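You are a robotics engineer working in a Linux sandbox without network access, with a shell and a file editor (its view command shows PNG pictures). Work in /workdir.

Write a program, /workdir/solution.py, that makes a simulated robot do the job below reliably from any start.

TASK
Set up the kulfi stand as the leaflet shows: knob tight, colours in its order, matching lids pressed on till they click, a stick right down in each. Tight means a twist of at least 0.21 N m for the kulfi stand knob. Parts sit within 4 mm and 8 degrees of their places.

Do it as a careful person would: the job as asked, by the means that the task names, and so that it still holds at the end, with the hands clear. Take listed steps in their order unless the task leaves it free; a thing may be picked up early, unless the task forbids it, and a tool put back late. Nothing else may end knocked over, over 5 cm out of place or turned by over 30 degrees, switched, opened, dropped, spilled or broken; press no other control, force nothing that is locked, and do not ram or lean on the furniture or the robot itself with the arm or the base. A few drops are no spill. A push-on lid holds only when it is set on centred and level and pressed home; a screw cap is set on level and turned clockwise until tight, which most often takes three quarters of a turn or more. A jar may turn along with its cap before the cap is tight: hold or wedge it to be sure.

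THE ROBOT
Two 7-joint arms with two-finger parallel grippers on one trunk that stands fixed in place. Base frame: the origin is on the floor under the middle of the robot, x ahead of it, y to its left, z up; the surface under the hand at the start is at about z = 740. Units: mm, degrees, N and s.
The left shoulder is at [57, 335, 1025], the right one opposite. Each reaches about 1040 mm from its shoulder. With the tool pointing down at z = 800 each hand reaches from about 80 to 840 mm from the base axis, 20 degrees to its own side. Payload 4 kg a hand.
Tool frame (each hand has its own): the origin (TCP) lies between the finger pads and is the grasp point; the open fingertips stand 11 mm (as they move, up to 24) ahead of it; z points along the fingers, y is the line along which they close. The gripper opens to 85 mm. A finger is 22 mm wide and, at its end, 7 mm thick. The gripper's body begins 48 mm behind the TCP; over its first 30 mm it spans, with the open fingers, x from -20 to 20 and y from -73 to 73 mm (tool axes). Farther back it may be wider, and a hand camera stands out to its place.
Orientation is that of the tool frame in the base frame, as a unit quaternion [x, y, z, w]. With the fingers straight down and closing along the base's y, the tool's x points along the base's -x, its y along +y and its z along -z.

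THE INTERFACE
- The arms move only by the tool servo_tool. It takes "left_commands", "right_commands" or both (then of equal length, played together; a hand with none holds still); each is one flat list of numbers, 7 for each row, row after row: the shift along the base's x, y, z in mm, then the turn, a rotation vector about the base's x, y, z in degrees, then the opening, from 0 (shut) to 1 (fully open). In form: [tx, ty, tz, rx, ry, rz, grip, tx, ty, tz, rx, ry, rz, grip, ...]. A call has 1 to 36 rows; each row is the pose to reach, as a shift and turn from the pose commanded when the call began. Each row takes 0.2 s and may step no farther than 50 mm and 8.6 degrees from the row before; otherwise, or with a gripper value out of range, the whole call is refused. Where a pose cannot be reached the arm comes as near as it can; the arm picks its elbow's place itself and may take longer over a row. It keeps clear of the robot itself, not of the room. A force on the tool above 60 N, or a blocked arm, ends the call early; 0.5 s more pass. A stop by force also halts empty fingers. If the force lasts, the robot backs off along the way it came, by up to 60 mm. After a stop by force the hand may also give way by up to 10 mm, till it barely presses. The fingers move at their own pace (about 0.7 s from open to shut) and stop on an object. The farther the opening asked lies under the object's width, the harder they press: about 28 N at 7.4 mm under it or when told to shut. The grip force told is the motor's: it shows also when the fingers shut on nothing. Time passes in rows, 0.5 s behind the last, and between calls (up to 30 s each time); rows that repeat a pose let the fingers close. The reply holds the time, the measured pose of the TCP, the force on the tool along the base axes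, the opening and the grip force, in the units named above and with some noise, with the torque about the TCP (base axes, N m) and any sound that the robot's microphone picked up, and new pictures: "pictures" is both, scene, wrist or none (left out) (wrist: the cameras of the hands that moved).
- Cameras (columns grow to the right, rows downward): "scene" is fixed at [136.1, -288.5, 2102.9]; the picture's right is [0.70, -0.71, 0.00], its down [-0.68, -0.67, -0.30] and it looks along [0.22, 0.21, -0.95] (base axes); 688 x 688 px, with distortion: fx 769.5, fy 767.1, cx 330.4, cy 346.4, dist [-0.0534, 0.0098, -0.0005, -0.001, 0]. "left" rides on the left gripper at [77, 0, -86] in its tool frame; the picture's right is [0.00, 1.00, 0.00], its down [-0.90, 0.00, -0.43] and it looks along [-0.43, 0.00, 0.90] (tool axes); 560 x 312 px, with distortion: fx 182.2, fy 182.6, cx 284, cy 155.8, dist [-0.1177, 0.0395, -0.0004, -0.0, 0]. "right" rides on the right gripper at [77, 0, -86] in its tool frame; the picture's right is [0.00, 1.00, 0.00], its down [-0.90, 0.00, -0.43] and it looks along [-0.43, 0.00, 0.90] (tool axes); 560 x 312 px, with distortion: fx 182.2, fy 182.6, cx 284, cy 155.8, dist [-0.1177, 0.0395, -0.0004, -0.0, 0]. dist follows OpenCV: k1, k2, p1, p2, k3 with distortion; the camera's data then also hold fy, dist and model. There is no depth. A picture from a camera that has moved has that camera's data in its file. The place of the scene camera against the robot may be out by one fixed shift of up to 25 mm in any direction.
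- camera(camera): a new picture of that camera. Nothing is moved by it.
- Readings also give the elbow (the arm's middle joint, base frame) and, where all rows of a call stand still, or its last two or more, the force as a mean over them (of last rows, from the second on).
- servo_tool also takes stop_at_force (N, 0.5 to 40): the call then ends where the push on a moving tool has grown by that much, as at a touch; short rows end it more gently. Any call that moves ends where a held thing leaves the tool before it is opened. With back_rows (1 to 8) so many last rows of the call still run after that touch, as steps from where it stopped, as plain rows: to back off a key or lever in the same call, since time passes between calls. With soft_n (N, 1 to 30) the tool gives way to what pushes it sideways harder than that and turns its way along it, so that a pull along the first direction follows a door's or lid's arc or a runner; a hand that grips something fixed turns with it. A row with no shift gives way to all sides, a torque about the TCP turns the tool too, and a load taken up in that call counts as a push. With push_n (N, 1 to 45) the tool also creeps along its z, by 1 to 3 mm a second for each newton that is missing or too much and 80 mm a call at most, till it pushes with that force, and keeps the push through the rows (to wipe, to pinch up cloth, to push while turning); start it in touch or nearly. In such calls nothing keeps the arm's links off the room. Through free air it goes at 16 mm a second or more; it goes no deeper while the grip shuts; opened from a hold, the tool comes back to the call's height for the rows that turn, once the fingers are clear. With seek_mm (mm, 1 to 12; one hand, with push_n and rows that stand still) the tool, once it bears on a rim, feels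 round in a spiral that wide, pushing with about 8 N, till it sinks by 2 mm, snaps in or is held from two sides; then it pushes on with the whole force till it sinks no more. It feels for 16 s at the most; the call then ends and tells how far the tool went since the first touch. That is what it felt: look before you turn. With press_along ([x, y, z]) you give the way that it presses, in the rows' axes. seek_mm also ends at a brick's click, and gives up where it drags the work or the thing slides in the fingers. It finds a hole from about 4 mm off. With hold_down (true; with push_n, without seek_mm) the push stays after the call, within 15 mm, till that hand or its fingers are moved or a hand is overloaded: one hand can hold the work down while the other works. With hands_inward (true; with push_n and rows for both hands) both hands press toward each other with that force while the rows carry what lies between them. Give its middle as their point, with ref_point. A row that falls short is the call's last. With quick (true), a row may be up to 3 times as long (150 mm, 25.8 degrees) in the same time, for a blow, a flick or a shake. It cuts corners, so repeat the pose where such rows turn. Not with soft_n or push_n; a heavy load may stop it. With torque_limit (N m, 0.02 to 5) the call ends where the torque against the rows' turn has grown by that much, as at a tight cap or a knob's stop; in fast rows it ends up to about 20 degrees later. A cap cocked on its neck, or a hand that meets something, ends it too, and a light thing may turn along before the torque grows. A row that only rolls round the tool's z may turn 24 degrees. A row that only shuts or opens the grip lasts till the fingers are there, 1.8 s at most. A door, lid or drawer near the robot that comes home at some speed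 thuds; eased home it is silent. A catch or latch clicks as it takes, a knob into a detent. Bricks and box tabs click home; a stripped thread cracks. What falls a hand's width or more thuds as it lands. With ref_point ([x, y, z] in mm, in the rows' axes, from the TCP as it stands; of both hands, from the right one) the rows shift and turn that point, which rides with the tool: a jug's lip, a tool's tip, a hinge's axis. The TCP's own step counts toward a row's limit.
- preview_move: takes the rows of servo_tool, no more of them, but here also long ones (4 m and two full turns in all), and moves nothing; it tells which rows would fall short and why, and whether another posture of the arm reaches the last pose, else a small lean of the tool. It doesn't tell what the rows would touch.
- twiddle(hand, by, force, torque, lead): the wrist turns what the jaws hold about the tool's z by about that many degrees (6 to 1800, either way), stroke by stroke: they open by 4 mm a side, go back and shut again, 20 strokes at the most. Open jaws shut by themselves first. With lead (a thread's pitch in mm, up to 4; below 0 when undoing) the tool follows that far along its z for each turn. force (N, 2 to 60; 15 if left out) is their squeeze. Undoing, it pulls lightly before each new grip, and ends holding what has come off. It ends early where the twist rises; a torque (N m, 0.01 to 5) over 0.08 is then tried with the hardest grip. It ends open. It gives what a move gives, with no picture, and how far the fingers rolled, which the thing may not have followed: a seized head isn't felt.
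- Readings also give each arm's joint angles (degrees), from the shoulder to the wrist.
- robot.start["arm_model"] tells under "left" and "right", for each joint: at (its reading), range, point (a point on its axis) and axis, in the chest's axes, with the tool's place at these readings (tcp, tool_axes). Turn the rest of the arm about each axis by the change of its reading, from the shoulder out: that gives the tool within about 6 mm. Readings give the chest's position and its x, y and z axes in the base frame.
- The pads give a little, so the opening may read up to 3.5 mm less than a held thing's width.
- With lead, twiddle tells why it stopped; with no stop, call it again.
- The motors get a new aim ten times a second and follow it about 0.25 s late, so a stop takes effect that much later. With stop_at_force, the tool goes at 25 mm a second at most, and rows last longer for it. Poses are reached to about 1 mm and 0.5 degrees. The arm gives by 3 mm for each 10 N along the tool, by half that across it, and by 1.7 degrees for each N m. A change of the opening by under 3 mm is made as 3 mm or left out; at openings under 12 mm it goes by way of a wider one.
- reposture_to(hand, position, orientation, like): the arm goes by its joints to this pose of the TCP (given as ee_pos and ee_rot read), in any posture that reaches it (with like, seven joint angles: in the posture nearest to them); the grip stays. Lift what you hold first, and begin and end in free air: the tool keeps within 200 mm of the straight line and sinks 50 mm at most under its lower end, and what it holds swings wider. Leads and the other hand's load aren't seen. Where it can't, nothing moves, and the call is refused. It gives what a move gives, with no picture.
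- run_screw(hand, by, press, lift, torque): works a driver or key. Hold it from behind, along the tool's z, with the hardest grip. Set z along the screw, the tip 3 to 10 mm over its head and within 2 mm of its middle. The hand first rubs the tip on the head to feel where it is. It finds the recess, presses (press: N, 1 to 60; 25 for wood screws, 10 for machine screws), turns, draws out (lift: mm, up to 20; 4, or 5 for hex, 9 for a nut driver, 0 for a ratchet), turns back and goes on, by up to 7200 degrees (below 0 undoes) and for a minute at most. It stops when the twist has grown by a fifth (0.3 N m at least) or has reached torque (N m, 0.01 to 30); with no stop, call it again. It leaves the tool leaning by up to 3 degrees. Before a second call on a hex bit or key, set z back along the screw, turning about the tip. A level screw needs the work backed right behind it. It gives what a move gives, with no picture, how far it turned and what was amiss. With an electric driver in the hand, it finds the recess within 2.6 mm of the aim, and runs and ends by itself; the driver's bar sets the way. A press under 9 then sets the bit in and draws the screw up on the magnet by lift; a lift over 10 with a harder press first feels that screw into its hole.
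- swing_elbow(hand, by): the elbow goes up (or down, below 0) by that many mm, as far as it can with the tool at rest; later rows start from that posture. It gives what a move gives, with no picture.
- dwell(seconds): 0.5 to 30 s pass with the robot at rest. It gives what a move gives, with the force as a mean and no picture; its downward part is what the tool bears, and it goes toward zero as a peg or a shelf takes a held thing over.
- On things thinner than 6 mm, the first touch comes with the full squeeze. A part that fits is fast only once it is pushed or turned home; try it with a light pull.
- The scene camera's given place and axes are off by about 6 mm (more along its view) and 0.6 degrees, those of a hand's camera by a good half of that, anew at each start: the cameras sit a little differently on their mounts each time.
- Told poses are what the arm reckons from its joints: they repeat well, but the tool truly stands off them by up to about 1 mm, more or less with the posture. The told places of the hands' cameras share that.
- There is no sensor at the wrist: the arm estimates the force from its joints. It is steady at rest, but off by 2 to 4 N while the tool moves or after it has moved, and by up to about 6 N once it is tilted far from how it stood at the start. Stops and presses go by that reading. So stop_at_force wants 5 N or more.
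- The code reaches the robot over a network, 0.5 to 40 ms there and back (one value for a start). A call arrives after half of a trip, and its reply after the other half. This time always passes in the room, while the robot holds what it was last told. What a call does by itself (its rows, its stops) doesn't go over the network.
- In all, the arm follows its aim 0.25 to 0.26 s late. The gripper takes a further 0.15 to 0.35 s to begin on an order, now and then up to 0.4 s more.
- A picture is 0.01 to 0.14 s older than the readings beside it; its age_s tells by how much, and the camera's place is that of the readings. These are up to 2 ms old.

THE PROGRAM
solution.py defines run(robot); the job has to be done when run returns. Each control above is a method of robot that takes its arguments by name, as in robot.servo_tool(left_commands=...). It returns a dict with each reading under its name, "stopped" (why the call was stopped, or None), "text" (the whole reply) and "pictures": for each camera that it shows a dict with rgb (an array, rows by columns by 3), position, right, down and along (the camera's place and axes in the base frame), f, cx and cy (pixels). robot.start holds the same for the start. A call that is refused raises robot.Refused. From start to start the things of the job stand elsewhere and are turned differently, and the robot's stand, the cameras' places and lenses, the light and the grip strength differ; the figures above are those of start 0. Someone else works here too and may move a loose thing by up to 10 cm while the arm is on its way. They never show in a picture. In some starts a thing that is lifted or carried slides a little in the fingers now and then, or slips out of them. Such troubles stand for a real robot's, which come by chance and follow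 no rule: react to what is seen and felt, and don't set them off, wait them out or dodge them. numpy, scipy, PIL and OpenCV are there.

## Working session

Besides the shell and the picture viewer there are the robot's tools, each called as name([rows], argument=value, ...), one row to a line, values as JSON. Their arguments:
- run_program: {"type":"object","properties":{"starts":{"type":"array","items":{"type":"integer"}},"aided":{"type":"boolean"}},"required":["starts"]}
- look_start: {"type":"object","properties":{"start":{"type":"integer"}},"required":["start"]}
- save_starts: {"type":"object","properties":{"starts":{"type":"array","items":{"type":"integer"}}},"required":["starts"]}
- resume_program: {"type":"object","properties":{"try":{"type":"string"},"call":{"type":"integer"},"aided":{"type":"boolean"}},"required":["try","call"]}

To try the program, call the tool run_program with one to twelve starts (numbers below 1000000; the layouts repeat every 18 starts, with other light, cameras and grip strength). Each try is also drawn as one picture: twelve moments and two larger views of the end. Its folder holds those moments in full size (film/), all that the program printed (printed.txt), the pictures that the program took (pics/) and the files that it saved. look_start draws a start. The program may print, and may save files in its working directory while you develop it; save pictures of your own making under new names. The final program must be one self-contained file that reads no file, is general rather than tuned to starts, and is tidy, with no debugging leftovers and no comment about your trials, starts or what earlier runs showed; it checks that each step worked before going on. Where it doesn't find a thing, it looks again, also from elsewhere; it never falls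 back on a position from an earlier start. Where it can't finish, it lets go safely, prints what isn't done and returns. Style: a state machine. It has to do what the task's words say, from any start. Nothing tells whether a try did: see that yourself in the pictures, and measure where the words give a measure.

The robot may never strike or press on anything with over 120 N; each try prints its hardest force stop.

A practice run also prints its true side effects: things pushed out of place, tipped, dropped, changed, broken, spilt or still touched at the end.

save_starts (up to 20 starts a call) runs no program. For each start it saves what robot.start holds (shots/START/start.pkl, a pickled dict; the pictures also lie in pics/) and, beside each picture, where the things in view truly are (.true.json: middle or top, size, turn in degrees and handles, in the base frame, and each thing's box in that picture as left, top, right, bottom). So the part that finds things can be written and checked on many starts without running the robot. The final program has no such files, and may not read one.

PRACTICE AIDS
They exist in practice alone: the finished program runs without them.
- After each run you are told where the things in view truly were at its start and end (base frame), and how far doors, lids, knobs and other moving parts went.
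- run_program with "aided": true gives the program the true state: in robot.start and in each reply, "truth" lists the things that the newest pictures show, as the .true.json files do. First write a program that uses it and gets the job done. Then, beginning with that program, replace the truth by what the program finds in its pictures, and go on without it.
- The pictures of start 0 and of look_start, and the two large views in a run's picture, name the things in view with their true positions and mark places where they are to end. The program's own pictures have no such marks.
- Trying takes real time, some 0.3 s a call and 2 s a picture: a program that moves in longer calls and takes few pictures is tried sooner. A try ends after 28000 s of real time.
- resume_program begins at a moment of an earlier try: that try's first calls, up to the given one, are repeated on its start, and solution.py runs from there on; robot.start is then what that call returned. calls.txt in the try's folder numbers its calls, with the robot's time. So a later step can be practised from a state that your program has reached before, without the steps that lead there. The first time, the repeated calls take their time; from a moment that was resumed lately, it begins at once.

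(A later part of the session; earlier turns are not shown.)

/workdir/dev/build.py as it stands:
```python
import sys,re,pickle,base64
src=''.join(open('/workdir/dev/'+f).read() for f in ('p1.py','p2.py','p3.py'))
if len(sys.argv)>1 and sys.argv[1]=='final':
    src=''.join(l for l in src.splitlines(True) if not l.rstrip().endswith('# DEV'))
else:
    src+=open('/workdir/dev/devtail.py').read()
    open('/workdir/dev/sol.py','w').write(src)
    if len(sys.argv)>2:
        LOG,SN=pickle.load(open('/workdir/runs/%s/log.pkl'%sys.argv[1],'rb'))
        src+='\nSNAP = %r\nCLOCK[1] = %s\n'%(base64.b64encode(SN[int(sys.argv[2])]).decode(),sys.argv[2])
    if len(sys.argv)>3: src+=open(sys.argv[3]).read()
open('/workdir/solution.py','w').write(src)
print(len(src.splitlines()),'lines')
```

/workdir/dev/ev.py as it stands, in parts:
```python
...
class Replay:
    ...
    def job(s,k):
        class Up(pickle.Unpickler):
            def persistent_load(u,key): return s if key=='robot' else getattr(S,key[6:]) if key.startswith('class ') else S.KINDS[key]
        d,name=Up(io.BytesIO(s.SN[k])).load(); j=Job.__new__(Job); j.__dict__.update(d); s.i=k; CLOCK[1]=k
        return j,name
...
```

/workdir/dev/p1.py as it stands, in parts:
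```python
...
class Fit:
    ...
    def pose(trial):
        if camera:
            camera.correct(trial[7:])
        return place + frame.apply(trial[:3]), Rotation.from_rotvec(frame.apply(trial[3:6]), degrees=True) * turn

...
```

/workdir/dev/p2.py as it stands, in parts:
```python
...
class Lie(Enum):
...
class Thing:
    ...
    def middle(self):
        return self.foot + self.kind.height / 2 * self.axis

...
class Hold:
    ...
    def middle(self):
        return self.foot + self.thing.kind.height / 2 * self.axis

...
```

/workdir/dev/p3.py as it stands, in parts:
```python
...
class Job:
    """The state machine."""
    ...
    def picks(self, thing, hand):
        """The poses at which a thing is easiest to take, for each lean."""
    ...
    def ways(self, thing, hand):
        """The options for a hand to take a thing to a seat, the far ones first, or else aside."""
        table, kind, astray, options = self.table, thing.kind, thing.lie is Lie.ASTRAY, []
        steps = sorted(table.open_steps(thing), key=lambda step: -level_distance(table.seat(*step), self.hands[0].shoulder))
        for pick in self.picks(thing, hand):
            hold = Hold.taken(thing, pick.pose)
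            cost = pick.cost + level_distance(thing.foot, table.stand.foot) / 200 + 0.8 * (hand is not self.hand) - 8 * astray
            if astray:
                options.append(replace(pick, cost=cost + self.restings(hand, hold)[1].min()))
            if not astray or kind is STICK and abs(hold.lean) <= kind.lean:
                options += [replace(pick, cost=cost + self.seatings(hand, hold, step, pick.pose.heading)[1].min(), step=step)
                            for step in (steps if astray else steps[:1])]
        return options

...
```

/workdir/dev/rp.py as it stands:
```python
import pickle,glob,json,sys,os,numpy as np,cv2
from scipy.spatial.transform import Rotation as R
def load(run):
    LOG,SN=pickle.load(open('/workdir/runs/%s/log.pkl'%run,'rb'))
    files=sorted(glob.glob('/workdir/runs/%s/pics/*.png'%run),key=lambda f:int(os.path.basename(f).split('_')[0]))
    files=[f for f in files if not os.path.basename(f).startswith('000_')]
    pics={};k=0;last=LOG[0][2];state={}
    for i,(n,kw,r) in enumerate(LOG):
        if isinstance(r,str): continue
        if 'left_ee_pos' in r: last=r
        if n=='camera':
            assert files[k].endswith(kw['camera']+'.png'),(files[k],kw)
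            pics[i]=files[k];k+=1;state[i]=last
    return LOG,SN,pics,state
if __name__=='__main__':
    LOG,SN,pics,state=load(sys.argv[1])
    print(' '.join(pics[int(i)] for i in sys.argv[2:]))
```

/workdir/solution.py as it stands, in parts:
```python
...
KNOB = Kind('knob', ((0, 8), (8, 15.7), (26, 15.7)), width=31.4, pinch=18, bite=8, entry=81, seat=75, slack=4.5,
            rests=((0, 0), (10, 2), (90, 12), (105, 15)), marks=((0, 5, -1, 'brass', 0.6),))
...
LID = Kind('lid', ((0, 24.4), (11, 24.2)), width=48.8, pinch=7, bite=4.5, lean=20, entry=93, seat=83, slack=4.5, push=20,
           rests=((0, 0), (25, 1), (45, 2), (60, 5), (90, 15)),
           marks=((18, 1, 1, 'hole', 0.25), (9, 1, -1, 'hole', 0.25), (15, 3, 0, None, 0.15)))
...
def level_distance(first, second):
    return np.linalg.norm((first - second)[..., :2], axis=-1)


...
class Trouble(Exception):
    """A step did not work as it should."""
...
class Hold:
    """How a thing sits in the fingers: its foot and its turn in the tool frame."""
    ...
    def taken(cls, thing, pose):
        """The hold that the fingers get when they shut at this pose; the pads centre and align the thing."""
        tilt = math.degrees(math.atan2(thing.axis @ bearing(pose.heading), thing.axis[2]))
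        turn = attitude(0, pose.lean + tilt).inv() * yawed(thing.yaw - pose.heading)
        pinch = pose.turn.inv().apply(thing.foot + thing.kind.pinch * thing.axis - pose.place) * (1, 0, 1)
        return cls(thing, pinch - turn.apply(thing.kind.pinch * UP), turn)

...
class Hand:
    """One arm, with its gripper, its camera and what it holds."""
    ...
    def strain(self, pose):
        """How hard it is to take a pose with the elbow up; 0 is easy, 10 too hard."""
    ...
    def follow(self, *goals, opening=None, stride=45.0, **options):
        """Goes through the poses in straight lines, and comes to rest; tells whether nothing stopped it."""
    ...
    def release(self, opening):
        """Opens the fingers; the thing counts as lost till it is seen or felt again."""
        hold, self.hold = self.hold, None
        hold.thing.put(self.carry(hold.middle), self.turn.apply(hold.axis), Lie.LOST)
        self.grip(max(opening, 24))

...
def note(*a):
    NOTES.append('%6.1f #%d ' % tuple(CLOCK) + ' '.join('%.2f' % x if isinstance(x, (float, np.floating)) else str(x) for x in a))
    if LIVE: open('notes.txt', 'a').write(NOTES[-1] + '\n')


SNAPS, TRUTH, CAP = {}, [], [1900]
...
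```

```bash
cd /workdir/dev; sed -n 330,610p p1.py
```

```text
        return middles[:, None] + (hull_points(profile, count) - kind.height / 2 * UP) @ frames

    bodies, borne_out, in_view = placed(kind.profile, 8 if kind is STICK else 20), 0, 0
    bleed = 0.6 if look in COLOURS else 0
    for view in views:
        shares = hull_match(view, view.patches(look, 2 * kind.radius), bodies, 1.1 - bleed, 1.3 + bleed)
        borne_out, in_view = borne_out + shares[0], in_view + shares[1]
        for height, radius, side, mark, weight in marks:
            ring = placed(((height, radius),), 6)
            shown = view.sees(ring).mean(1) * (side * (unit(view.eye - middles) * axes).sum(1) > -0.1)
            there = np.clip(sample(view.likeness(mark or look), view.project(ring)), 0, 1).mean(1)
            borne_out += weight * shown * (there - 0.35)
    return borne_out / np.maximum(in_view, 0.4 + 0.35 * len(views))


def seed_points(views, kind, look, centre, reach, rng):
    """Points over the table, within reach of a centre, that have this look in most views, and in how many."""
    images = [view.patches(look, 2 * kind.radius) for view in views]
    points = [centre[None]]
    for view, image in zip(views, images):
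        pixels = np.argwhere((image > 0.5) & (view.hidden == 0))[:, ::-1]
        if len(pixels):
            points.append(view.onto_level(rng.choice(pixels, 60000), TABLE + 3 + 165 * rng.random(60000) ** 2))
    points = np.vstack(points)
    points = points[(np.abs(points - centre)[:, :2] < reach).all(1)]
    seen = np.array([view.sees(points) for view in views])
    alike = [sample(cv2.dilate(image, None), view.project(points)) > 0.5 for view, image in zip(views, images)]
    votes = (seen & alike).sum(0)
    agreed = votes > 0.65 * seen.sum(0)
    return points[agreed], votes[agreed]


def settle(views, kind, look, seeds, rng):
    """The pose among the seeds that suits the views best: (match, middle, axis).

    Guesses are bred in separate broods, one for each rough direction of the axis.
    """
    directions = np.vstack([UP, -UP, bearing(np.arange(8) * 45.0)])
    first, second = rng.choice(seeds, (2, 4000))
    axes = unit(second - first + rng.normal(0, 0.4 * kind.radius, first.shape))
    broods = np.argsort(-directions @ axes.T, axis=1)[:, :300:3]
    middles, axes = (first + second)[broods] / 2, axes[broods]
    heights, radii = np.array(kind.profile, float).T
    for generation, spread in enumerate(np.geomspace(12, 1, 16)):
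        if kind is KNOB:    # too round to show its tilt, but it always stands or lies
            axes = unit(np.where(np.abs(axes[..., 2:]) > 0.7, axes * UP, axes * (1, 1, 0)))
        middles = np.clip(middles, seeds.min(0) - kind.size / 2, seeds.max(0) + kind.size / 2)
        lowest = (axes[..., 2:] * (heights - kind.height / 2) - np.hypot(axes[..., :1], axes[..., 1:2]) * radii).min(-1)
        middles[..., 2] = np.maximum(middles[..., 2], TABLE - lowest)
        matches = pose_match(views, kind, look, middles.reshape(-1, 3), axes.reshape(-1, 3), kind.marks).reshape(-1, 100)
        fittest = np.argsort(-matches.max(1))[:max(len(directions) - generation, 3), None]
        parents = fittest, np.tile(np.argsort(-matches, axis=1)[fittest[:, 0], :10], 10)
        middles, axes = middles[parents], axes[parents]
        sizes = spread * rng.random((len(axes), 100, 1)) ** 2 * (np.arange(100) >= 10)[:, None]
        middles += sizes * (rng.normal(size=axes.shape) + rng.normal(size=sizes.shape) * axes * kind.height / 50)
        axes = unit(axes + sizes * rng.normal(size=axes.shape) / kind.size)
    return pose_match(views, kind, look, middles[0, :1], axes[0, :1])[0], middles[0, 0], axes[0, 0]


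def find_strays(views, kind, look, centre, reach, count):
    """Things of this kind that lie anyhow within reach of a centre, as (match, middle, axis), the best first."""
    rng = np.random.default_rng(0)
    seeds, votes = seed_points(views, kind, look, centre, reach, rng)
    found = []
    while len(seeds) > 5 and len(found) < count:
        some = rng.permutation(np.unique(np.round(seeds / 6), axis=0, return_index=True)[1])[:1500]
        crowd = np.exp(-((seeds[some, None] - seeds[some]) ** 2).sum(-1) / kind.size ** 2) @ votes[some] ** 3.0
        near = np.linalg.norm(seeds - seeds[some[crowd.argmax()]], axis=1) < kind.size + 15
        found.append(settle(views, kind, look, seeds[near], rng))
        seeds, votes = seeds[~near], votes[~near]
    return sorted(found, key=lambda entry: -entry[0])


def find_edges(view, points, look, reach):
    """Along the outline of the points' hull: (outline points, edge pixels, outward normals, count in view)."""
    pixels = view.project(points)
    corners = cv2.convexHull(pixels.astype(np.float32), returnPoints=False)[:, 0]
    corners = np.r_[corners, corners[0]]
    sides = np.diff(pixels[corners], axis=0)
    lengths = np.linalg.norm(sides, axis=1) + 1e-9
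    run = np.r_[0, np.cumsum(lengths)]
    stations = np.arange(0.5, run[-1], max(1.5, run[-1] / 150))
    side = np.searchsorted(run, stations) - 1
    share = ((stations - run[side]) / lengths[side])[:, None]
    on = points[corners[side]] * (1 - share) + points[corners[side + 1]] * share
    at = view.project(on)
    normals = sides[side][:, ::-1] * (1, -1) / lengths[side][:, None]
    normals *= np.sign(((at - pixels.mean(0)) * normals).sum(1))[:, None]
    steps = np.arange(-reach - 1, reach + 1.01, 0.25)
    across = sample(view.edge_image(look), at[:, None] + steps[:, None] * normals[:, None], cv2.INTER_CUBIC)
    across = (np.roll(across, 1, axis=0) + across + np.roll(across, -1, axis=0)) / 3
    fall = across[:, :-8] - across[:, 8:]
    best = fall.argmax(1)
    seen = view.sees(on)
    good = seen & (best > 0) & (best < fall.shape[1] - 1) & (fall.max(1) > 5.5)
    rows, best = np.flatnonzero(good), best[good]
    before, peak, after = (fall[rows, best + k] for k in (-1, 0, 1))
    offsets = steps[4:][best] + 0.125 * (before - after) / (before - 2 * peak + after - 1e-6)
    return on[good], at[good] + offsets[:, None] * normals[good], normals[good], seen.sum()


def solve(misfit, values, spreads, tolerance):
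    """Robust least squares on a misfit in pixels; each value is held to zero by its spread."""
    free = np.flatnonzero(spreads)
    stiffness = 1 / spreads[free] ** 2
    for _ in range(6):
        residual = misfit(values)
        slopes = np.column_stack([(misfit(values + 0.01 * np.eye(len(values))[k]) - residual) / 0.01 for k in free])
        weighted = slopes.T / (1 + (residual / tolerance) ** 2)
        values = values.copy()
        values[free] -= np.linalg.solve(weighted @ slopes + np.diag(stiffness),
                                        weighted @ residual + stiffness * values[free])
    return values, misfit(values)


@dataclass
class Fit:
    place: np.ndarray
    turn: Rotation
    support: float      # share of the outline in view that lies on an edge
    growth: float       # pixels by which the outline looks wider than the model


def fit_outline(views, points, look, place, turn=UPRIGHT, shift=(20, 20, 0), tilt=(0, 0, 0), reach=4.0,
                frame=UPRIGHT, camera=None):
    """Lays a convex body on the edges in the views.

    shift and tilt tell how freely it moves along and about the frame's axes. A camera that is
    named has its mount corrected along with it.
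    """
    spreads = np.r_[shift, tilt, 0.4, (4, 4, 4, 0.45, 0.45, 0.45) if camera else np.zeros(6)]
    values = np.r_[np.zeros(7), camera.correction if camera else np.zeros(6)]

    def pose(trial):
        if camera:
            camera.correct(trial[7:])
        return place + frame.apply(trial[:3]), Rotation.from_rotvec(frame.apply(trial[3:6]), degrees=True) * turn

    def misfit(trial):
        at, turned = pose(trial)
        return np.concatenate([((view.project(at + body @ turned.as_matrix().T) - pixels) * normals).sum(1) + trial[6]
                               for view, body, pixels, normals in edges])

    for span in (reach, max(reach / 2, 2.0), 2.0):
        at, turned = pose(values)
        edges, in_view = [], 0
        for view in views:
            on, pixels, normals, count = find_edges(view, at + turned.apply(points), look, span)
            edges.append((view, (on - at) @ turned.as_matrix(), pixels, normals))
            in_view += count
        if sum(len(entry[1]) for entry in edges) < 12:
            return Fit(place, turn, 0.0, 0.0)
        values, residual = solve(misfit, values, spreads, span / 4)
    return Fit(*pose(values), np.sum(np.abs(residual) < 0.8) / in_view, values[6])


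def pattern_yaw(views, centre, circles):
    """The turn, within a sixth of a circle, of six like rings (height, radius) round the centre."""
    yaws = np.arange(0, 60, 0.5)
    ring = bearing(np.arange(24) * 15.0)
    middles = centre * (1, 1, 0) + HOLE_CIRCLE * bearing(yaws[:, None, None] + 60 * np.arange(6)[:, None])
    strength = np.zeros(len(yaws))
    for view, (height, radius) in itertools.product(views, circles):
        band = 0.8 * np.linalg.norm(centre - view.eye) / view.focal[0]
        inner, outer = (sample(view.likeness('light'), view.project(middles + height * UP + (radius + side) * ring))
                        for side in (-band, band))
        seen = view.sees(middles + height * UP + radius * ring)
        strength += (np.tanh(np.abs(inner - outer) * 1.5) * seen).sum((1, 2)) / np.maximum(seen.sum((1, 2)), 24)
    offsets = wrap(yaws - yaws[strength.argmax()], 60)
    weights = np.maximum(strength - 0.3 * strength.max() - 0.7 * np.median(strength), 0) * (np.abs(offsets) < 8) + 1e-9
    return yaws[strength.argmax()] + offsets @ weights / weights.sum()


def colour_turn(views, centre, colours):
    """How far the stand has turned, if clearly, going by the colours of its moulds: {former direction: colour}."""
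    turns, strength = np.arange(-180, 180, 1.5), 0
    rim = (MOULD.seat + MOULD.height) * UP + 17 * bearing(np.arange(12) * 30.0)
    for view, (direction, colour) in itertools.product(views, colours.items()):
        points = centre + HOLE_CIRCLE * bearing(direction + turns)[:, None] + rim
        strength += np.where(view.sees(points), sample(view.likeness(colour), view.project(points)), 0.5).mean(1)
    strength = strength / (len(views) * len(colours)) - np.abs(turns) / 2000
    return turns[strength.argmax()] if strength.max() > strength[len(turns) // 2] + 0.15 else 0.0


def find_discs(views, feet):
    """The stand and the plate, told apart by the plate's holes: {kind: foot}."""
    ring = HOLE_CIRCLE * bearing(np.arange(72) * 5.0) + 5 * UP
    discs = {}
    for match, foot in search(views, STAND.profile, 'light', feet, count=2):
        if match < 0.5:
            continue
        light = np.concatenate([sample(view.likeness('light'), view.project(foot + ring))[view.sees(foot + ring)]
                                - sample(view.likeness('light'), view.project(foot + ring * (1.37, 1.37, 1))).mean()
                                for view in views])
        discs.setdefault(PLATE if np.mean(light < -1) > 0.33 else STAND, foot)
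    return discs


def align(view, seen_at, true_at):
    """Corrects a fixed camera so that what it saw at some places falls on their true places."""
    pixels = view.project(np.array(seen_at))

    def misfit(correction):
        view.camera.correct(correction)
        return (view.project(np.array(true_at)) - pixels).ravel() * 3

    solve(misfit, view.camera.correction, np.array([20, 20, 15, 0.5, 0.5, 0.5]), 100)


RACK_FACE = np.array([(x * RACK_LENGTH / 2, y * RACK_WIDTH / 2, 0) for x in (-1, 1) for y in (-1, 1)])


def find_rack(views, centre):
    """The top face of the stick rack, as a Fit; None if it is not seen."""
    step, half = 3, 690
    places = grid(centre * (1, 1, 0) + RACK_TOP * UP, half, half, step)
    seen = [view.sees(places) for view in views]
    lit = [view.likeness('wood') * np.clip(view.likeness('light') + 1.7, 0, 1) for view in views]
    wood = sum(sample(image, view.project(places)) * mask for view, image, mask in zip(views, lit, seen))
    wood = (wood / np.maximum(sum(seen), 1)).reshape(2 * half // step + 1, -1).astype(np.float32)
    patch = grid(np.zeros(3), 150, 150, step)
    best = (0.0, None, None)
    for yaw in range(0, 180, 4):
        beyond = (np.abs(yawed(-yaw).apply(patch)[:, :2]) - (RACK_LENGTH / 2, RACK_WIDTH / 2)).max(1)
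        face, border = beyond < 0, (beyond > 0) & (beyond < 20)
        kernel = (face / face.sum() - border / border.sum()).reshape(101, 101).astype(np.float32)
        match = cv2.filter2D(wood, -1, kernel, borderType=cv2.BORDER_CONSTANT)
        best = max(best, (float(match.max()), int(match.argmax()), yaw), key=lambda entry: entry[0])
    if best[0] < 0.35:
        return None
    return fit_outline(views, RACK_FACE, 'wood', places[best[1]], yawed(best[2]), tilt=(0, 0, 5), reach=5)


LEAFLET_FACE = np.array([(0.355 * height, y, height) for height in (0, 260) for y in (-210, 210)])


def find_leaflet(views, stand):
    """The corners of the leaflet, which leans back behind the stand."""
    faces = np.vstack([grid(stand + (250, 0, 0), 100, 200, 10)[:, None] + yawed(yaw).apply(LEAFLET_FACE)
                       for yaw in range(-12, 13, 4)])
    return faces[sum(hull_match(view, np.clip(view.likeness('light') - 1, 0, 1), faces, 4, 4)[0] for view in views).argmax()]


def read_leaflet(view):
    """The colours of the leaflet's view from above, clockwise from the far left; None if not legible."""
    spots = []
    for colour in COLOURS:
        _, _, stats, middles = cv2.connectedComponentsWithStats((view.likeness(colour) > 0.6).astype(np.uint8))
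        spots += [(colour, middle, area) for (_, _, width, height, area), middle in zip(stats[1:], middles[1:])
                  if 15 < area < 900 and area > 0.5 * width * height]
    if len(spots) < 6:
        return None
    places = view.onto_level([middle for _, middle, _ in spots], TABLE)[:, :2]
    areas = np.array([area for _, _, area in spots])
    best = (0.12, None)
    for first, second in itertools.permutations(range(len(spots)), 2):
        side = places[second] - places[first]
        if not 12 < np.linalg.norm(side) < 48:
            continue
        for third in np.flatnonzero(np.linalg.norm(places - places[second], axis=1) < 48):
            next_side = places[third] - places[second]
            size = side[1] * next_side[0] - side[0] * next_side[1]
            if size < 0.5 * np.linalg.norm(side) * np.linalg.norm(next_side) + 1:
                continue
            corners = places[first] + np.cumsum([0 * side, side, next_side, next_side - side, -side, -next_side], axis=0)
            distances = np.linalg.norm(corners[:, None] - places, axis=2)
            ring = distances.argmin(1)
            error = distances.min(1).mean() / math.sqrt(size)
            if error < best[0] and areas[ring].max() < 2.5 * areas[ring].min():
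                best = (error, ring)
    if best[1] is None:
        return None
    ring = best[1]
    offsets = places[ring] - places[ring].mean(0)
    rightmost = np.argmin(offsets[:, 1] / np.linalg.norm(offsets, axis=1))
    order = tuple(spots[k][0] for k in np.roll(ring, 2 - rightmost))
    return order if all(order.count(colour) == 2 for colour in COLOURS) else None
```

```bash
cd /workdir; grep -n "PRINT\|FOUND\|plan\|guesses" runs/021_start23/notes.txt | cut -c1-260 | head -60
```

```text
17:  53.7 #27 plan plate light READY to None cost 1.51 left lean 0 heading 0.00 from [566.89 342.   740.  ] holdlean 0.00
24:  73.2 #36 PRINT FETCH: the plate slipped out of the fingers
45:  93.1 #50 guesses plate light last [567. 344. 834.] [(0.68, [446.0, 80.0, 753.0]), (0.42, [562.0, 341.0, 779.0]), (0.28, [540.0, 315.0, 857.0]), (0.25, [424.0, 103.0, 875.0]), (1.0, [566.0, 348.0, 740.0]), (0.38, [681.0, -46.0, 740.0]), (0.55, [567.0, 344.
50: 113.7 #61 FOUND plate light READY match 0.79 middle [568.66 346.44 742.  ] yaw 0.00 tilt 0.00 None TRUE [568.0, 347.0, 748.0] tilt 0 d [ 0.7 -0.6 -6. ]
52: 113.7 #62 plan plate light READY to None cost 1.53 left lean 0 heading 0.00 from [568.66 346.44 740.  ] holdlean 0.00
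67: 140.9 #82 plan knob dark READY to None cost 7.06 left lean 0 heading -60.00 from [264.89 116.   740.  ] holdlean 0.00
89: 298.3 #154 plan mould green READY to 1 cost 0.89 left lean 0 heading -20.00 from [379.89 242.   740.  ] holdlean 0.00
103: 322.4 #172 plan mould pink READY to 0 cost 1.75 left lean -5 heading -30.00 from [272.89 188.   740.  ] holdlean -5.00
117: 346.3 #190 plan mould pink READY to 3 cost 1.50 left lean 0 heading 0.00 from [388.89 355.   740.  ] holdlean 0.00
133: 370.8 #208 plan mould yellow READY to 5 cost 1.81 left lean -5 heading 0.00 from [320.89 329.   740.  ] holdlean -5.00
141: 383.1 #215 PRINT FETCH: the mould slipped out of the fingers
157: 408.1 #229 guesses mould yellow last [400. 327. 895.] [(0.83, [317.0, 297.0, 758.0]), (0.59, [188.0, 328.0, 767.0]), (0.48, [215.0, 331.0, 797.0]), (0.35, [160.0, 352.0, 764.0]), (0.46, [217.0, 331.0, 740.0]), (0.35, [343.0, 300.0, 740.0]), (0.55, [400.0,
164: 423.0 #240 FOUND mould yellow ASTRAY match 0.70 middle [317.95 296.34 757.57] yaw -171.86 tilt 83.72 None TRUE [318.0, 297.0, 758.0] tilt 84 d [-0.  -0.7 -0.4]
165: 423.0 #240 guesses mould yellow last [245. 327. 782.] [(0.6, [188.0, 328.0, 771.0]), (0.43, [172.0, 308.0, 793.0]), (0.38, [213.0, 357.0, 765.0]), (0.35, [218.0, 326.0, 814.0]), (0.46, [217.0, 331.0, 740.0]), (0.3, [183.0, 326.0, 740.0]), (0.55, [245.0, 3
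172: 440.9 #252 FOUND mould yellow ASTRAY match 0.74 middle [188.05 332.56 758.95] yaw -175.90 tilt 86.23 None TRUE [189.0, 333.0, 757.0] tilt 85 d [-1.  -0.4  2. ]
174: 440.9 #253 plan mould green READY to 4 cost 2.41 left lean 0 heading 20.00 from [396.89 471.   740.  ] holdlean 0.00
181: 459.8 #262 PRINT PLACE: the mould slipped out of the fingers
195: 481.0 #276 guesses mould green last [382. 291. 894.] [(0.87, [392.0, 291.0, 758.0]), (0.52, [386.0, 271.0, 794.0]), (0.45, [388.0, 307.0, 758.0]), (0.2, [184.0, -610.0, 771.0]), (0.45, [391.0, 259.0, 740.0]), (0.35, [385.0, 288.0, 740.0]), (0.55, [382.0, 
204: 495.3 #288 FOUND mould green ASTRAY match 0.89 middle [392.25 291.05 757.94] yaw -81.58 tilt 84.43 None TRUE [392.0, 291.0, 758.0] tilt 84 d [ 0.3  0.1 -0.1]
205: 495.3 #288 guesses mould yellow last [318. 296. 758.] [(0.87, [318.0, 297.0, 758.0]), (0.64, [188.0, 335.0, 765.0]), (0.46, [216.0, 330.0, 787.0]), (0.15, [176.0, -183.0, 789.0]), (0.37, [216.0, 336.0, 740.0]), (0.32, [353.0, 303.0, 740.0]), (0.55, [318.0
214: 512.5 #301 FOUND mould yellow ASTRAY match 0.76 middle [317.88 296.37 758.42] yaw -171.78 tilt 85.28 None TRUE [318.0, 297.0, 758.0] tilt 84 d [-0.1 -0.6  0.4]
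215: 512.5 #301 guesses mould yellow last [188. 333. 759.] [(0.64, [188.0, 335.0, 765.0]), (0.47, [214.0, 329.0, 795.0]), (0.18, [231.0, 39.0, 882.0]), (0.14, [207.0, -151.0, 798.0]), (0.37, [216.0, 336.0, 740.0]), (0.21, [179.0, 328.0, 740.0]), (0.55, [188.0,
230: 525.1 #316 FOUND mould yellow ASTRAY match 0.71 middle [189.46 337.14 759.  ] yaw -169.37 tilt 86.32 None TRUE [189.0, 337.0, 757.0] tilt 85 d [0.5 0.1 2. ]
232: 532.8 #319 plan mould green ASTRAY to ASIDE cost -4.75 right lean 40 heading 100.00 from [386.06 332.9  753.81] holdlean -44.42
251: 581.4 #345 guesses mould green last [ 391. -420.  783.] [(0.55, [390.0, -424.0, 784.0]), (0.47, [387.0, -404.0, 833.0]), (0.2, [189.0, -568.0, 797.0]), (0.18, [606.0, -612.0, 793.0]), (0.68, [389.0, -423.0, 740.0]), (0.13, [389.0, -384.0, 740.0]), (0.55, 
270: 625.5 #380 FOUND mould green READY match 0.59 middle [ 389.81 -419.72  782.5 ] yaw 0.00 tilt 0.00 None TRUE [390.0, -420.0, 782.0] tilt 0 d [-0.2  0.3  0.5]
271: 625.5 #380 guesses mould yellow last [318. 296. 758.] [(0.77, [318.0, 296.0, 760.0]), (0.59, [190.0, 338.0, 767.0]), (0.48, [224.0, 345.0, 793.0]), (0.45, [213.0, 372.0, 761.0]), (0.36, [214.0, 344.0, 740.0]), (0.36, [344.0, 300.0, 740.0]), (0.55, [318.0,
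274: 647.5 #391 FOUND mould yellow ASTRAY match 0.74 middle [318.08 296.54 758.57] yaw -171.86 tilt 85.55 None TRUE [318.0, 297.0, 758.0] tilt 84 d [ 0.1 -0.5  0.6]
275: 647.5 #391 guesses mould yellow last [189. 337. 759.] [(0.59, [190.0, 338.0, 767.0]), (0.52, [190.0, 332.0, 778.0]), (0.48, [224.0, 344.0, 795.0]), (0.42, [214.0, 372.0, 767.0]), (0.36, [214.0, 344.0, 740.0]), (0.29, [159.0, 330.0, 740.0]), (0.55, [189.0,
278: 659.2 #400 FOUND mould yellow ASTRAY match 0.71 middle [189.9  344.38 759.05] yaw -158.72 tilt 86.40 None TRUE [189.0, 345.0, 757.0] tilt 85 d [ 0.9 -0.6  2. ]
280: 666.5 #403 plan mould green READY to 4 cost 3.85 right lean 0 heading -10.00 from [ 389.81 -419.72  740.  ] holdlean 0.00
294: 696.0 #422 plan mould yellow ASTRAY to ASIDE cost 6.75 left lean -20 heading 10.00 from [360.02 302.54 755.27] holdlean -105.54
313: 741.5 #447 guesses mould yellow last [409. 319. 758.] [(0.8, [409.0, 319.0, 760.0]), (0.54, [191.0, 345.0, 767.0]), (0.49, [402.0, 312.0, 809.0]), (0.42, [217.0, 347.0, 800.0]), (0.42, [411.0, 290.0, 740.0]), (0.37, [218.0, 359.0, 740.0]), (0.55, [409.0, 
322: 755.5 #459 FOUND mould yellow ASTRAY match 0.82 middle [409.8  318.99 758.31] yaw 97.75 tilt 85.09 None TRUE [410.0, 319.0, 758.0] tilt 84 d [-0.2 -0.   0.3]
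323: 755.5 #459 guesses mould yellow last [190. 344. 759.] [(0.53, [190.0, 344.0, 758.0]), (0.39, [223.0, 354.0, 796.0]), (0.3, [210.0, 377.0, 803.0]), (0.29, [224.0, 277.0, 862.0]), (0.37, [218.0, 359.0, 740.0]), (0.24, [189.0, 340.0, 740.0]), (0.55, [190.0, 
334: 772.9 #473 FOUND mould yellow ASTRAY match 0.70 middle [192.88 348.14 758.64] yaw -153.15 tilt 85.67 None TRUE [193.0, 348.0, 757.0] tilt 85 d [-0.1  0.1  1.6]
336: 772.9 #474 plan mould yellow ASTRAY to ASIDE cost -5.08 left lean -45 heading 100.00 from [415.51 277.03 754.67] holdlean 40.08
355: 827.5 #500 guesses mould yellow last [549. 280. 783.] [(0.83, [548.0, 284.0, 783.0]), (0.62, [199.0, 349.0, 762.0]), (0.49, [184.0, 319.0, 789.0]), (0.47, [186.0, 319.0, 789.0]), (0.95, [549.0, 283.0, 740.0]), (0.29, [227.0, 367.0, 740.0]), (0.55, [549.0,
359: 847.1 #511 FOUND mould yellow READY match 0.68 middle [550.62 286.   782.5 ] yaw 0.00 tilt 0.00 None TRUE [547.0, 282.0, 782.0] tilt 0 d [3.6 4.  0.5]
360: 847.1 #511 guesses mould yellow last [193. 348. 759.] [(0.6, [199.0, 351.0, 766.0]), (0.49, [183.0, 319.0, 789.0]), (0.44, [218.0, 338.0, 794.0]), (0.18, [198.0, -185.0, 858.0]), (0.29, [227.0, 367.0, 740.0]), (0.25, [194.0, 342.0, 740.0]), (0.55, [193.0,
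377: 878.6 #538 PRINT a mould is not in sight
379: 886.8 #541 plan mould yellow READY to 5 cost 2.20 left lean 0 heading -10.00 from [550.62 286.   740.  ] holdlean 0.00
406: 937.1 #572 guesses mould yellow last [193. 348. 759.] [(0.25, [192.0, -222.0, 809.0]), (0.24, [192.0, 390.0, 761.0]), (0.2, [217.0, 224.0, 792.0]), (0.2, [220.0, 223.0, 798.0]), (0.24, [207.0, 598.0, 740.0]), (0.19, [207.0, 439.0, 740.0]), (0.55, [193.0, 
443: 982.6 #623 PRINT a mould is not in sight
458:1005.7 #637 guesses mould yellow last [193. 348. 759.] [(0.2, [185.0, 277.0, 759.0]), (0.2, [194.0, 396.0, 769.0]), (0.19, [233.0, -8.0, 885.0]), (0.17, [205.0, 148.0, 772.0]), (0.19, [208.0, 334.0, 740.0]), (0.14, [210.0, 600.0, 740.0]), (0.55, [193.0, 34
481:1053.9 #682 PRINT a mould is not in sight
483:1058.7 #683 PRINT not done: mould 3, lid 1, lid 2, lid 3, lid 4, lid 5, lid 6, stick 1, stick 2, stick 3, stick 4, stick 5, stick 6
```

```bash
cd /workdir/dev; cat ev.py; cat u1.py; du -sh /workdir/runs; df -h /workdir | tail -1
```

```text
"""offline replay: restore a job from a snapshot and feed it the logged replies"""
from rp import *
import io
import sol as S
from sol import *
class End(Exception): pass
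class Replay:
    class Refused(Exception): pass
    def __init__(s,run):
        s.LOG,s.SN,s.pics,s.state=load(run); s.i=0; s.run=run
        s.states=[(int(l.split('#')[1].split()[0]),l.split()[3]) for l in open('/workdir/runs/%s/notes.txt'%run) if ' STATE ' in l]
    def job(s,k):
        class Up(pickle.Unpickler):
            def persistent_load(u,key): return s if key=='robot' else getattr(S,key[6:]) if key.startswith('class ') else S.KINDS[key]
        d,name=Up(io.BytesIO(s.SN[k])).load(); j=Job.__new__(Job); j.__dict__.update(d); s.i=k; CLOCK[1]=k
        return j,name
    def picture(s,i):
        h=s.LOG[i][1]['camera']; p=dict(s.LOG[i][2]['pictures'][h]); p['rgb']=cv2.imread(s.pics[i])[...,::-1]; return h,p
    def view(s,i):
        h,p=s.picture(i); j,_=s.job(max([c for c in s.SN if 20<c<=i] or [min(c for c in s.SN if c>20)]))
        if h=='scene': return View(p,j.scene_camera)
        st=s.state[i]; return View(p,[x for x in j.hands if x.name==h][0].camera,np.array(st[h+'_ee_pos']),R.from_quat(st[h+'_ee_rot']),st[h+'_gripper_width'])
    def preview_move(s,**kw):
        if s.LOG[s.i+1][0]=='preview_move': s.i+=1; return s.LOG[s.i][2]
        return {'text':'ok'}
    def __getattr__(s,name):
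        if name.startswith('__'): raise AttributeError(name)
        def call(**kw):
            while s.i+1<len(s.LOG) and s.LOG[s.i+1][0]=='preview_move': s.i+=1
            s.i+=1; CLOCK[1]=s.i
            if s.i>=len(s.LOG) or s.LOG[s.i][0]!=name: raise End(s.i)
            r=dict(s.LOG[s.i][2]); CLOCK[0]=r.get('time',CLOCK[0])
            if r.get('truth'): TRUTH[:]=r['truth']
            if name=='camera': h,p=s.picture(s.i); r['pictures']={h:p}
            return r
        return call
import pickle,time
from sol import *
class Fake:
    class Refused(Exception): pass
    def __init__(s,k):
        s.start=pickle.load(open('/workdir/shots/%d/start.pkl'%k,'rb')); s.r=dict(s.start)
    def preview_move(s,**kw): return {'text':'ok'}
    def servo_tool(s,**kw):
        for h in('left','right'):
            if h+'_commands' in kw:
                rows=np.array(kw[h+'_commands']).reshape(-1,7); assert len(rows)<=36
                prev=np.zeros(7)
                for row in rows:
                    assert np.linalg.norm(row[:3]-prev[:3])<=50.01
                    a=np.degrees((Rotation.from_rotvec(row[3:6],degrees=True)*Rotation.from_rotvec(prev[3:6],degrees=True).inv()).magnitude()); assert a<8.6 or (np.abs(row[3:5]).max()<1e-6 and a<24),a
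                    prev=row
                s.r=dict(s.r); s.r[h+'_ee_pos']=np.add(s.r[h+'_ee_pos'],row[:3]); s.r[h+'_ee_rot']=(Rotation.from_rotvec(row[3:6],degrees=True)*Rotation.from_quat(s.r[h+'_ee_rot'])).as_quat()
                if row[6]>0: s.r[h+'_gripper_width']=row[6]*85
                else: s.r[h+'_gripper_width']=s.w
        s.r['stopped']=None; return s.r
    def reposture_to(s,hand,position,orientation,like):
        s.r=dict(s.r); s.r[hand+'_ee_pos']=position; s.r[hand+'_ee_rot']=orientation; return s.r
def mk():
    rob=Fake(0); job=Job(rob); job.unfold(); T=job.table
    T.stand=Thing(STAND,'light',np.array([540,-43,740.]),30); T.order=('pink','green','yellow')*2
    T.rack=Fit(np.array([632,-354,780.]),yawed(62),1,0); T.leaflet=np.array([780,0,740.])+LEAFLET_FACE
    T.loose=[Thing(STICK,'cane',h) for h in T.rack_holes()]+[Thing(PLATE,'light',np.array([541,195,740.])),Thing(KNOB,'dark',np.array([391,-119,740.]))]
    T.loose+=[Thing(MOULD,c,np.array([*p,740.])) for c,p in zip(T.order,[(279,263),(452,352),(352,271),(395,140),(320,168),(353,32)])]
    T.loose+=[Thing(LID,c,np.array([*p,740.])) for c,p in zip(T.order,[(300,-280),(350,-200),(450,-170),(420,-350),(480,-260),(350,-400)])]
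    return rob,job,T
def go(rob,job,things):
    t=time.time(); o=job.plan(things); t=time.time()-t; rob.w=o.thing.kind.width
    job.travel(o.pose.raised(30),o.thing.kind.width+14); assert job.grasp(o.thing,o.pose.heading,o.pose.lean); job.lift()
    job.part,job.step=o.thing,o.step
    print([n[11:] for n in NOTES if 'plan' in n or 'lift' in n],'%.1fs'%t); NOTES.clear(); return o
if __name__=='__main__':
    rob,job,T=mk()
    while T.open_steps():
        k=T.open_steps()[0][0]; o=go(rob,job,[x for x in T.loose if x.kind is k]); h=job.hand
        p=job.easiest_pose(*job.seatings(h,h.hold,job.step,h.pose.heading)); job.travel(p); h.follow(p); job.let_go(9)
        assert np.linalg.norm(o.thing.foot-T.seat(*o.step))<0.5,(o.thing.foot,T.seat(*o.step)); job.complete()
    for kind,look,mid,axis in [(MOULD,'pink',(480,300,758),(0.99,0,0.1)),(MOULD,'pink',(480,300,758),(-0.99,0,0.1)),(MOULD,'pink',(400,400,758),(0,0.99,0.1)),(LID,'pink',(400,-270,752.5),(0,0,-1)),(LID,'pink',(400,-270,752.5),(0.3,0.1,-0.95)),
        (KNOB,'dark',(380,-50,753),(0,0,-1)),(KNOB,'dark',(380,-50,755.7),(1,0,0)),(STICK,'cane',(520,-420,742.7),(1,0,0)),(STICK,'cane',(520,-420,742.7),(0,1,0)),(STICK,'cane',(720,-420,742.7),(1,-0.2,0)),(STICK,'cane',(450,-250,742.7),(1,0.2,0))]:
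        rob,job,T=mk()
        if kind is not KNOB: T.done={s for s in STEPS if (PLATE,KNOB,MOULD,LID,STICK).index(s[0])<(PLATE,KNOB,MOULD,LID,STICK).index(kind)}
        T.loose=[x for x in T.loose if any((x.kind,x.look)==(s[0],T.look(*s)) for s in T.open_steps())]
        th=[x for x in T.loose if (x.kind,x.look)==(kind,look)][0]; print('---',kind.name,mid,axis)
        for n in range(3):
            T.enter(th,np.array(mid,float),unit(np.array(axis,float)))
            if th.lie is Lie.READY: break
            o=go(rob,job,[th])
            if o.step: break
            job.set_aside(); print('    ',[n[11:] for n in NOTES if 'aside ' in n][0],'->',th.middle,th.tilt); NOTES.clear()
            mid,axis=th.middle,th.axis
            if kind is LID and th.tilt<70: break
1.9G	/workdir/runs
/dev/vda        252G  3.4G   78G   5% /
```

```bash
cd /workdir/dev; cat > t24.py <<'E'
from ev import *
r=Replay('021_start23'); print(r.states)
j,n=r.job(252) if 252 in r.SN else (None,None)
for k in (252,316):
    j,n=r.job(k); print(k,n)
    for th in j.table.loose:
        if th.lie is Lie.ASTRAY:
            for h in j.hands:
                w=sorted(j.ways(th,h),key=lambda o:o.cost)[:3]
                print(th.middle.round(),h.name,[(round(float(o.cost),1),o.pose.heading,o.pose.lean) for o in w], [(round(float(o.cost),1),o.pose.heading,o.pose.lean) for o in sorted(j.picks(th,h),key=lambda o:o.cost)[:2]])
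E
python t24.py
```

```text
[(0, 'UNFOLD'), (2, 'SURVEY'), (26, 'HUNT'), (26, 'FETCH'), (36, 'SET_ASIDE'), (37, 'UNFOLD'), (39, 'SURVEY'), (50, 'HUNT'), (61, 'FETCH'), (70, 'PLACE'), (80, 'CHECK_PLATE'), (81, 'FETCH'), (90, 'PLACE'), (100, 'TIGHTEN'), (153, 'FETCH'), (160, 'PLACE'), (170, 'CHECK_MOULD'), (171, 'FETCH'), (178, 'PLACE'), (188, 'CHECK_MOULD'), (189, 'FETCH'), (196, 'PLACE'), (206, 'CHECK_MOULD'), (207, 'FETCH'), (215, 'SET_ASIDE'), (216, 'UNFOLD'), (218, 'SURVEY'), (229, 'HUNT'), (252, 'FETCH'), (259, 'PLACE'), (262, 'SET_ASIDE'), (263, 'UNFOLD'), (265, 'SURVEY'), (276, 'HUNT'), (316, 'FETCH'), (325, 'SET_ASIDE'), (333, 'UNFOLD'), (335, 'SURVEY'), (345, 'HUNT'), (400, 'FETCH'), (409, 'PLACE'), (419, 'CHECK_MOULD'), (420, 'FETCH'), (427, 'SET_ASIDE'), (434, 'UNFOLD'), (436, 'SURVEY'), (447, 'HUNT'), (473, 'FETCH'), (480, 'SET_ASIDE'), (487, 'UNFOLD'), (489, 'SURVEY'), (500, 'HUNT'), (538, 'FETCH'), (547, 'PLACE'), (557, 'CHECK_MOULD'), (558, 'FETCH'), (558, 'SET_ASIDE'), (559, 'UNFOLD'), (561, 'SURVEY'), (572, 'HUNT'), (623, 'FETCH'), (623, 'SET_ASIDE'), (624, 'UNFOLD'), (626, 'SURVEY'), (637, 'HUNT'), (682, 'FETCH')]
252 FETCH
[318. 296. 758.] right [(14.6, np.float64(-10.0), np.int64(-20)), (14.7, np.float64(170.0), np.int64(20)), (15.7, np.float64(-10.0), np.int64(-25))] [(8.0, np.float64(-10.0), np.int64(-20)), (8.2, np.float64(170.0), np.int64(20))]
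[318. 296. 758.] left [(5.9, np.float64(10.0), np.int64(-20)), (6.1, np.float64(10.0), np.int64(-15)), (6.1, np.float64(10.0), np.int64(-25))] [(0.2, np.float64(10.0), np.int64(-20)), (0.3, np.float64(10.0), np.int64(-25))]
[188. 333. 759.] right [(16.8, np.float64(170.0), np.int64(50)), (18.4, np.float64(160.0), np.int64(60)), (19.2, np.float64(170.0), np.int64(55))] [(7.6, np.float64(170.0), np.int64(50)), (8.2, np.float64(160.0), np.int64(60))]
[188. 333. 759.] left [(8.8, np.float64(10.0), np.int64(-40)), (8.9, np.float64(10.0), np.int64(-45)), (13.3, np.float64(10.0), np.int64(-35))] [(1.0, np.float64(10.0), np.int64(-45)), (2.2, np.float64(10.0), np.int64(-40))]
316 FETCH
[392. 291. 758.] right [(-4.7, np.float64(100.0), np.int64(40)), (-4.6, np.float64(100.0), np.int64(35)), (-4.5, np.float64(100.0), np.int64(30))] [(0.2, np.float64(100.0), np.int64(15)), (0.2, np.float64(100.0), np.int64(20))]
[392. 291. 758.] left [(-3.8, np.float64(100.0), np.int64(10)), (-3.4, np.float64(100.0), np.int64(15)), (-3.1, np.float64(-80.0), np.int64(-15))] [(0.3, np.float64(-80.0), np.int64(-10)), (0.3, np.float64(-80.0), np.int64(-15))]
[318. 296. 758.] right [(14.7, np.float64(-10.0), np.int64(-20)), (14.8, np.float64(170.0), np.int64(20)), (15.8, np.float64(-10.0), np.int64(-25))] [(8.1, np.float64(-10.0), np.int64(-20)), (8.3, np.float64(170.0), np.int64(20))]
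[318. 296. 758.] left [(5.9, np.float64(10.0), np.int64(-20)), (6.1, np.float64(10.0), np.int64(-25)), (6.1, np.float64(10.0), np.int64(-15))] [(0.2, np.float64(10.0), np.int64(-20)), (0.2, np.float64(10.0), np.int64(-25))]
[189. 337. 759.] right [(19.3, np.float64(170.0), np.int64(50)), (21.5, np.float64(170.0), np.int64(45)), (21.8, np.float64(170.0), np.int64(55))] [(10.0, np.float64(170.0), np.int64(50)), (11.9, np.float64(170.0), np.int64(55))]
[189. 337. 759.] left [(8.2, np.float64(10.0), np.int64(-40)), (8.7, np.float64(10.0), np.int64(-45)), (12.4, np.float64(10.0), np.int64(-35))] [(0.6, np.float64(10.0), np.int64(-45)), (1.6, np.float64(10.0), np.int64(-40))]
```

```bash
cd /workdir/dev; python - <<'E'
s=open('p3.py').read()
old="""        for pick in self.picks(thing, hand):
            hold = Hold.taken(thing, pick.pose)
            cost = pick.cost + level_distance(thing.foot, table.stand.foot) / 200 + 0.8 * (hand is not self.hand) - 8 * astray
"""
new="""        urgency = astray * np.interp(table.stand.foot[0] - thing.middle[0], (150, 230), (8, 22))    # by the table's edge
        for pick in self.picks(thing, hand):
            hold = Hold.taken(thing, pick.pose)
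            cost = pick.cost + level_distance(thing.foot, table.stand.foot) / 200 + 0.8 * (hand is not self.hand) - urgency
"""
assert old in s
open('p3.py','w').write(s.replace(old,new))
E
cat > x4.py <<'E'


ODDS = {'plate': 0.15, 'knob': 0.6, 'mould': 0.12, 'lid': 0.33, 'stick': 0.35}
TRIED, ARMED, RNG = set(), [], []
CAP[0] = 1650
_lift, _send = Job.lift, Hand.send


def lift(self):
    _lift(self)
    if not RNG: RNG.append(np.random.default_rng(int(self.robot.start['pictures']['scene']['rgb'].astype(int).sum()) % 100000))
    rng, hand, n = RNG[0], self.hand, len(self.table.done)
    kind = hand.hold.thing.kind
    ARMED.clear()
    if n in TRIED: return
    TRIED.add(n)
    if rng.random() > ODDS[kind.name]: return
    if kind in (LID, KNOB) and rng.random() < 0.7:
        goal = replace(hand.pose, lean=float(rng.uniform(40, 80)))
        if hand.strain(goal) < 6:
            hand.follow(goal)
            note('INJECT tilted drop', kind.name, goal)
            hand.release(kind.width + 14)
            raise Trouble('injected drop')
    ARMED.append(rng.uniform(0, 0.6))


def send(self, rows, **options):
    if ARMED and self.hold:
        share, kind = ARMED.pop(), self.hold.thing.kind
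        rows = np.array(rows, float)
        k = int(share * len(rows))
        rows = rows[:k + 3]
        rows[k:, 6] = max(kind.width + 14, 24)
        _send(self, rows, **options)
        note('INJECT drop', kind.name, 'row', k, self.place)
        self.release(kind.width + 14)
        raise Trouble('injected drop')
    return _send(self, rows, **options)


Job.lift, Hand.send = lift, send
_stroke, STROKES = Job.stroke, []
def stroke(self):
    STROKES.append(1)
    return _stroke(self) or len(STROKES) >= 1
Job.stroke = stroke
E
python build.py; cat x4.py >> /workdir/solution.py; python -c "import ast;ast.parse(open('/workdir/solution.py').read())"
```

```text
1946 lines
```

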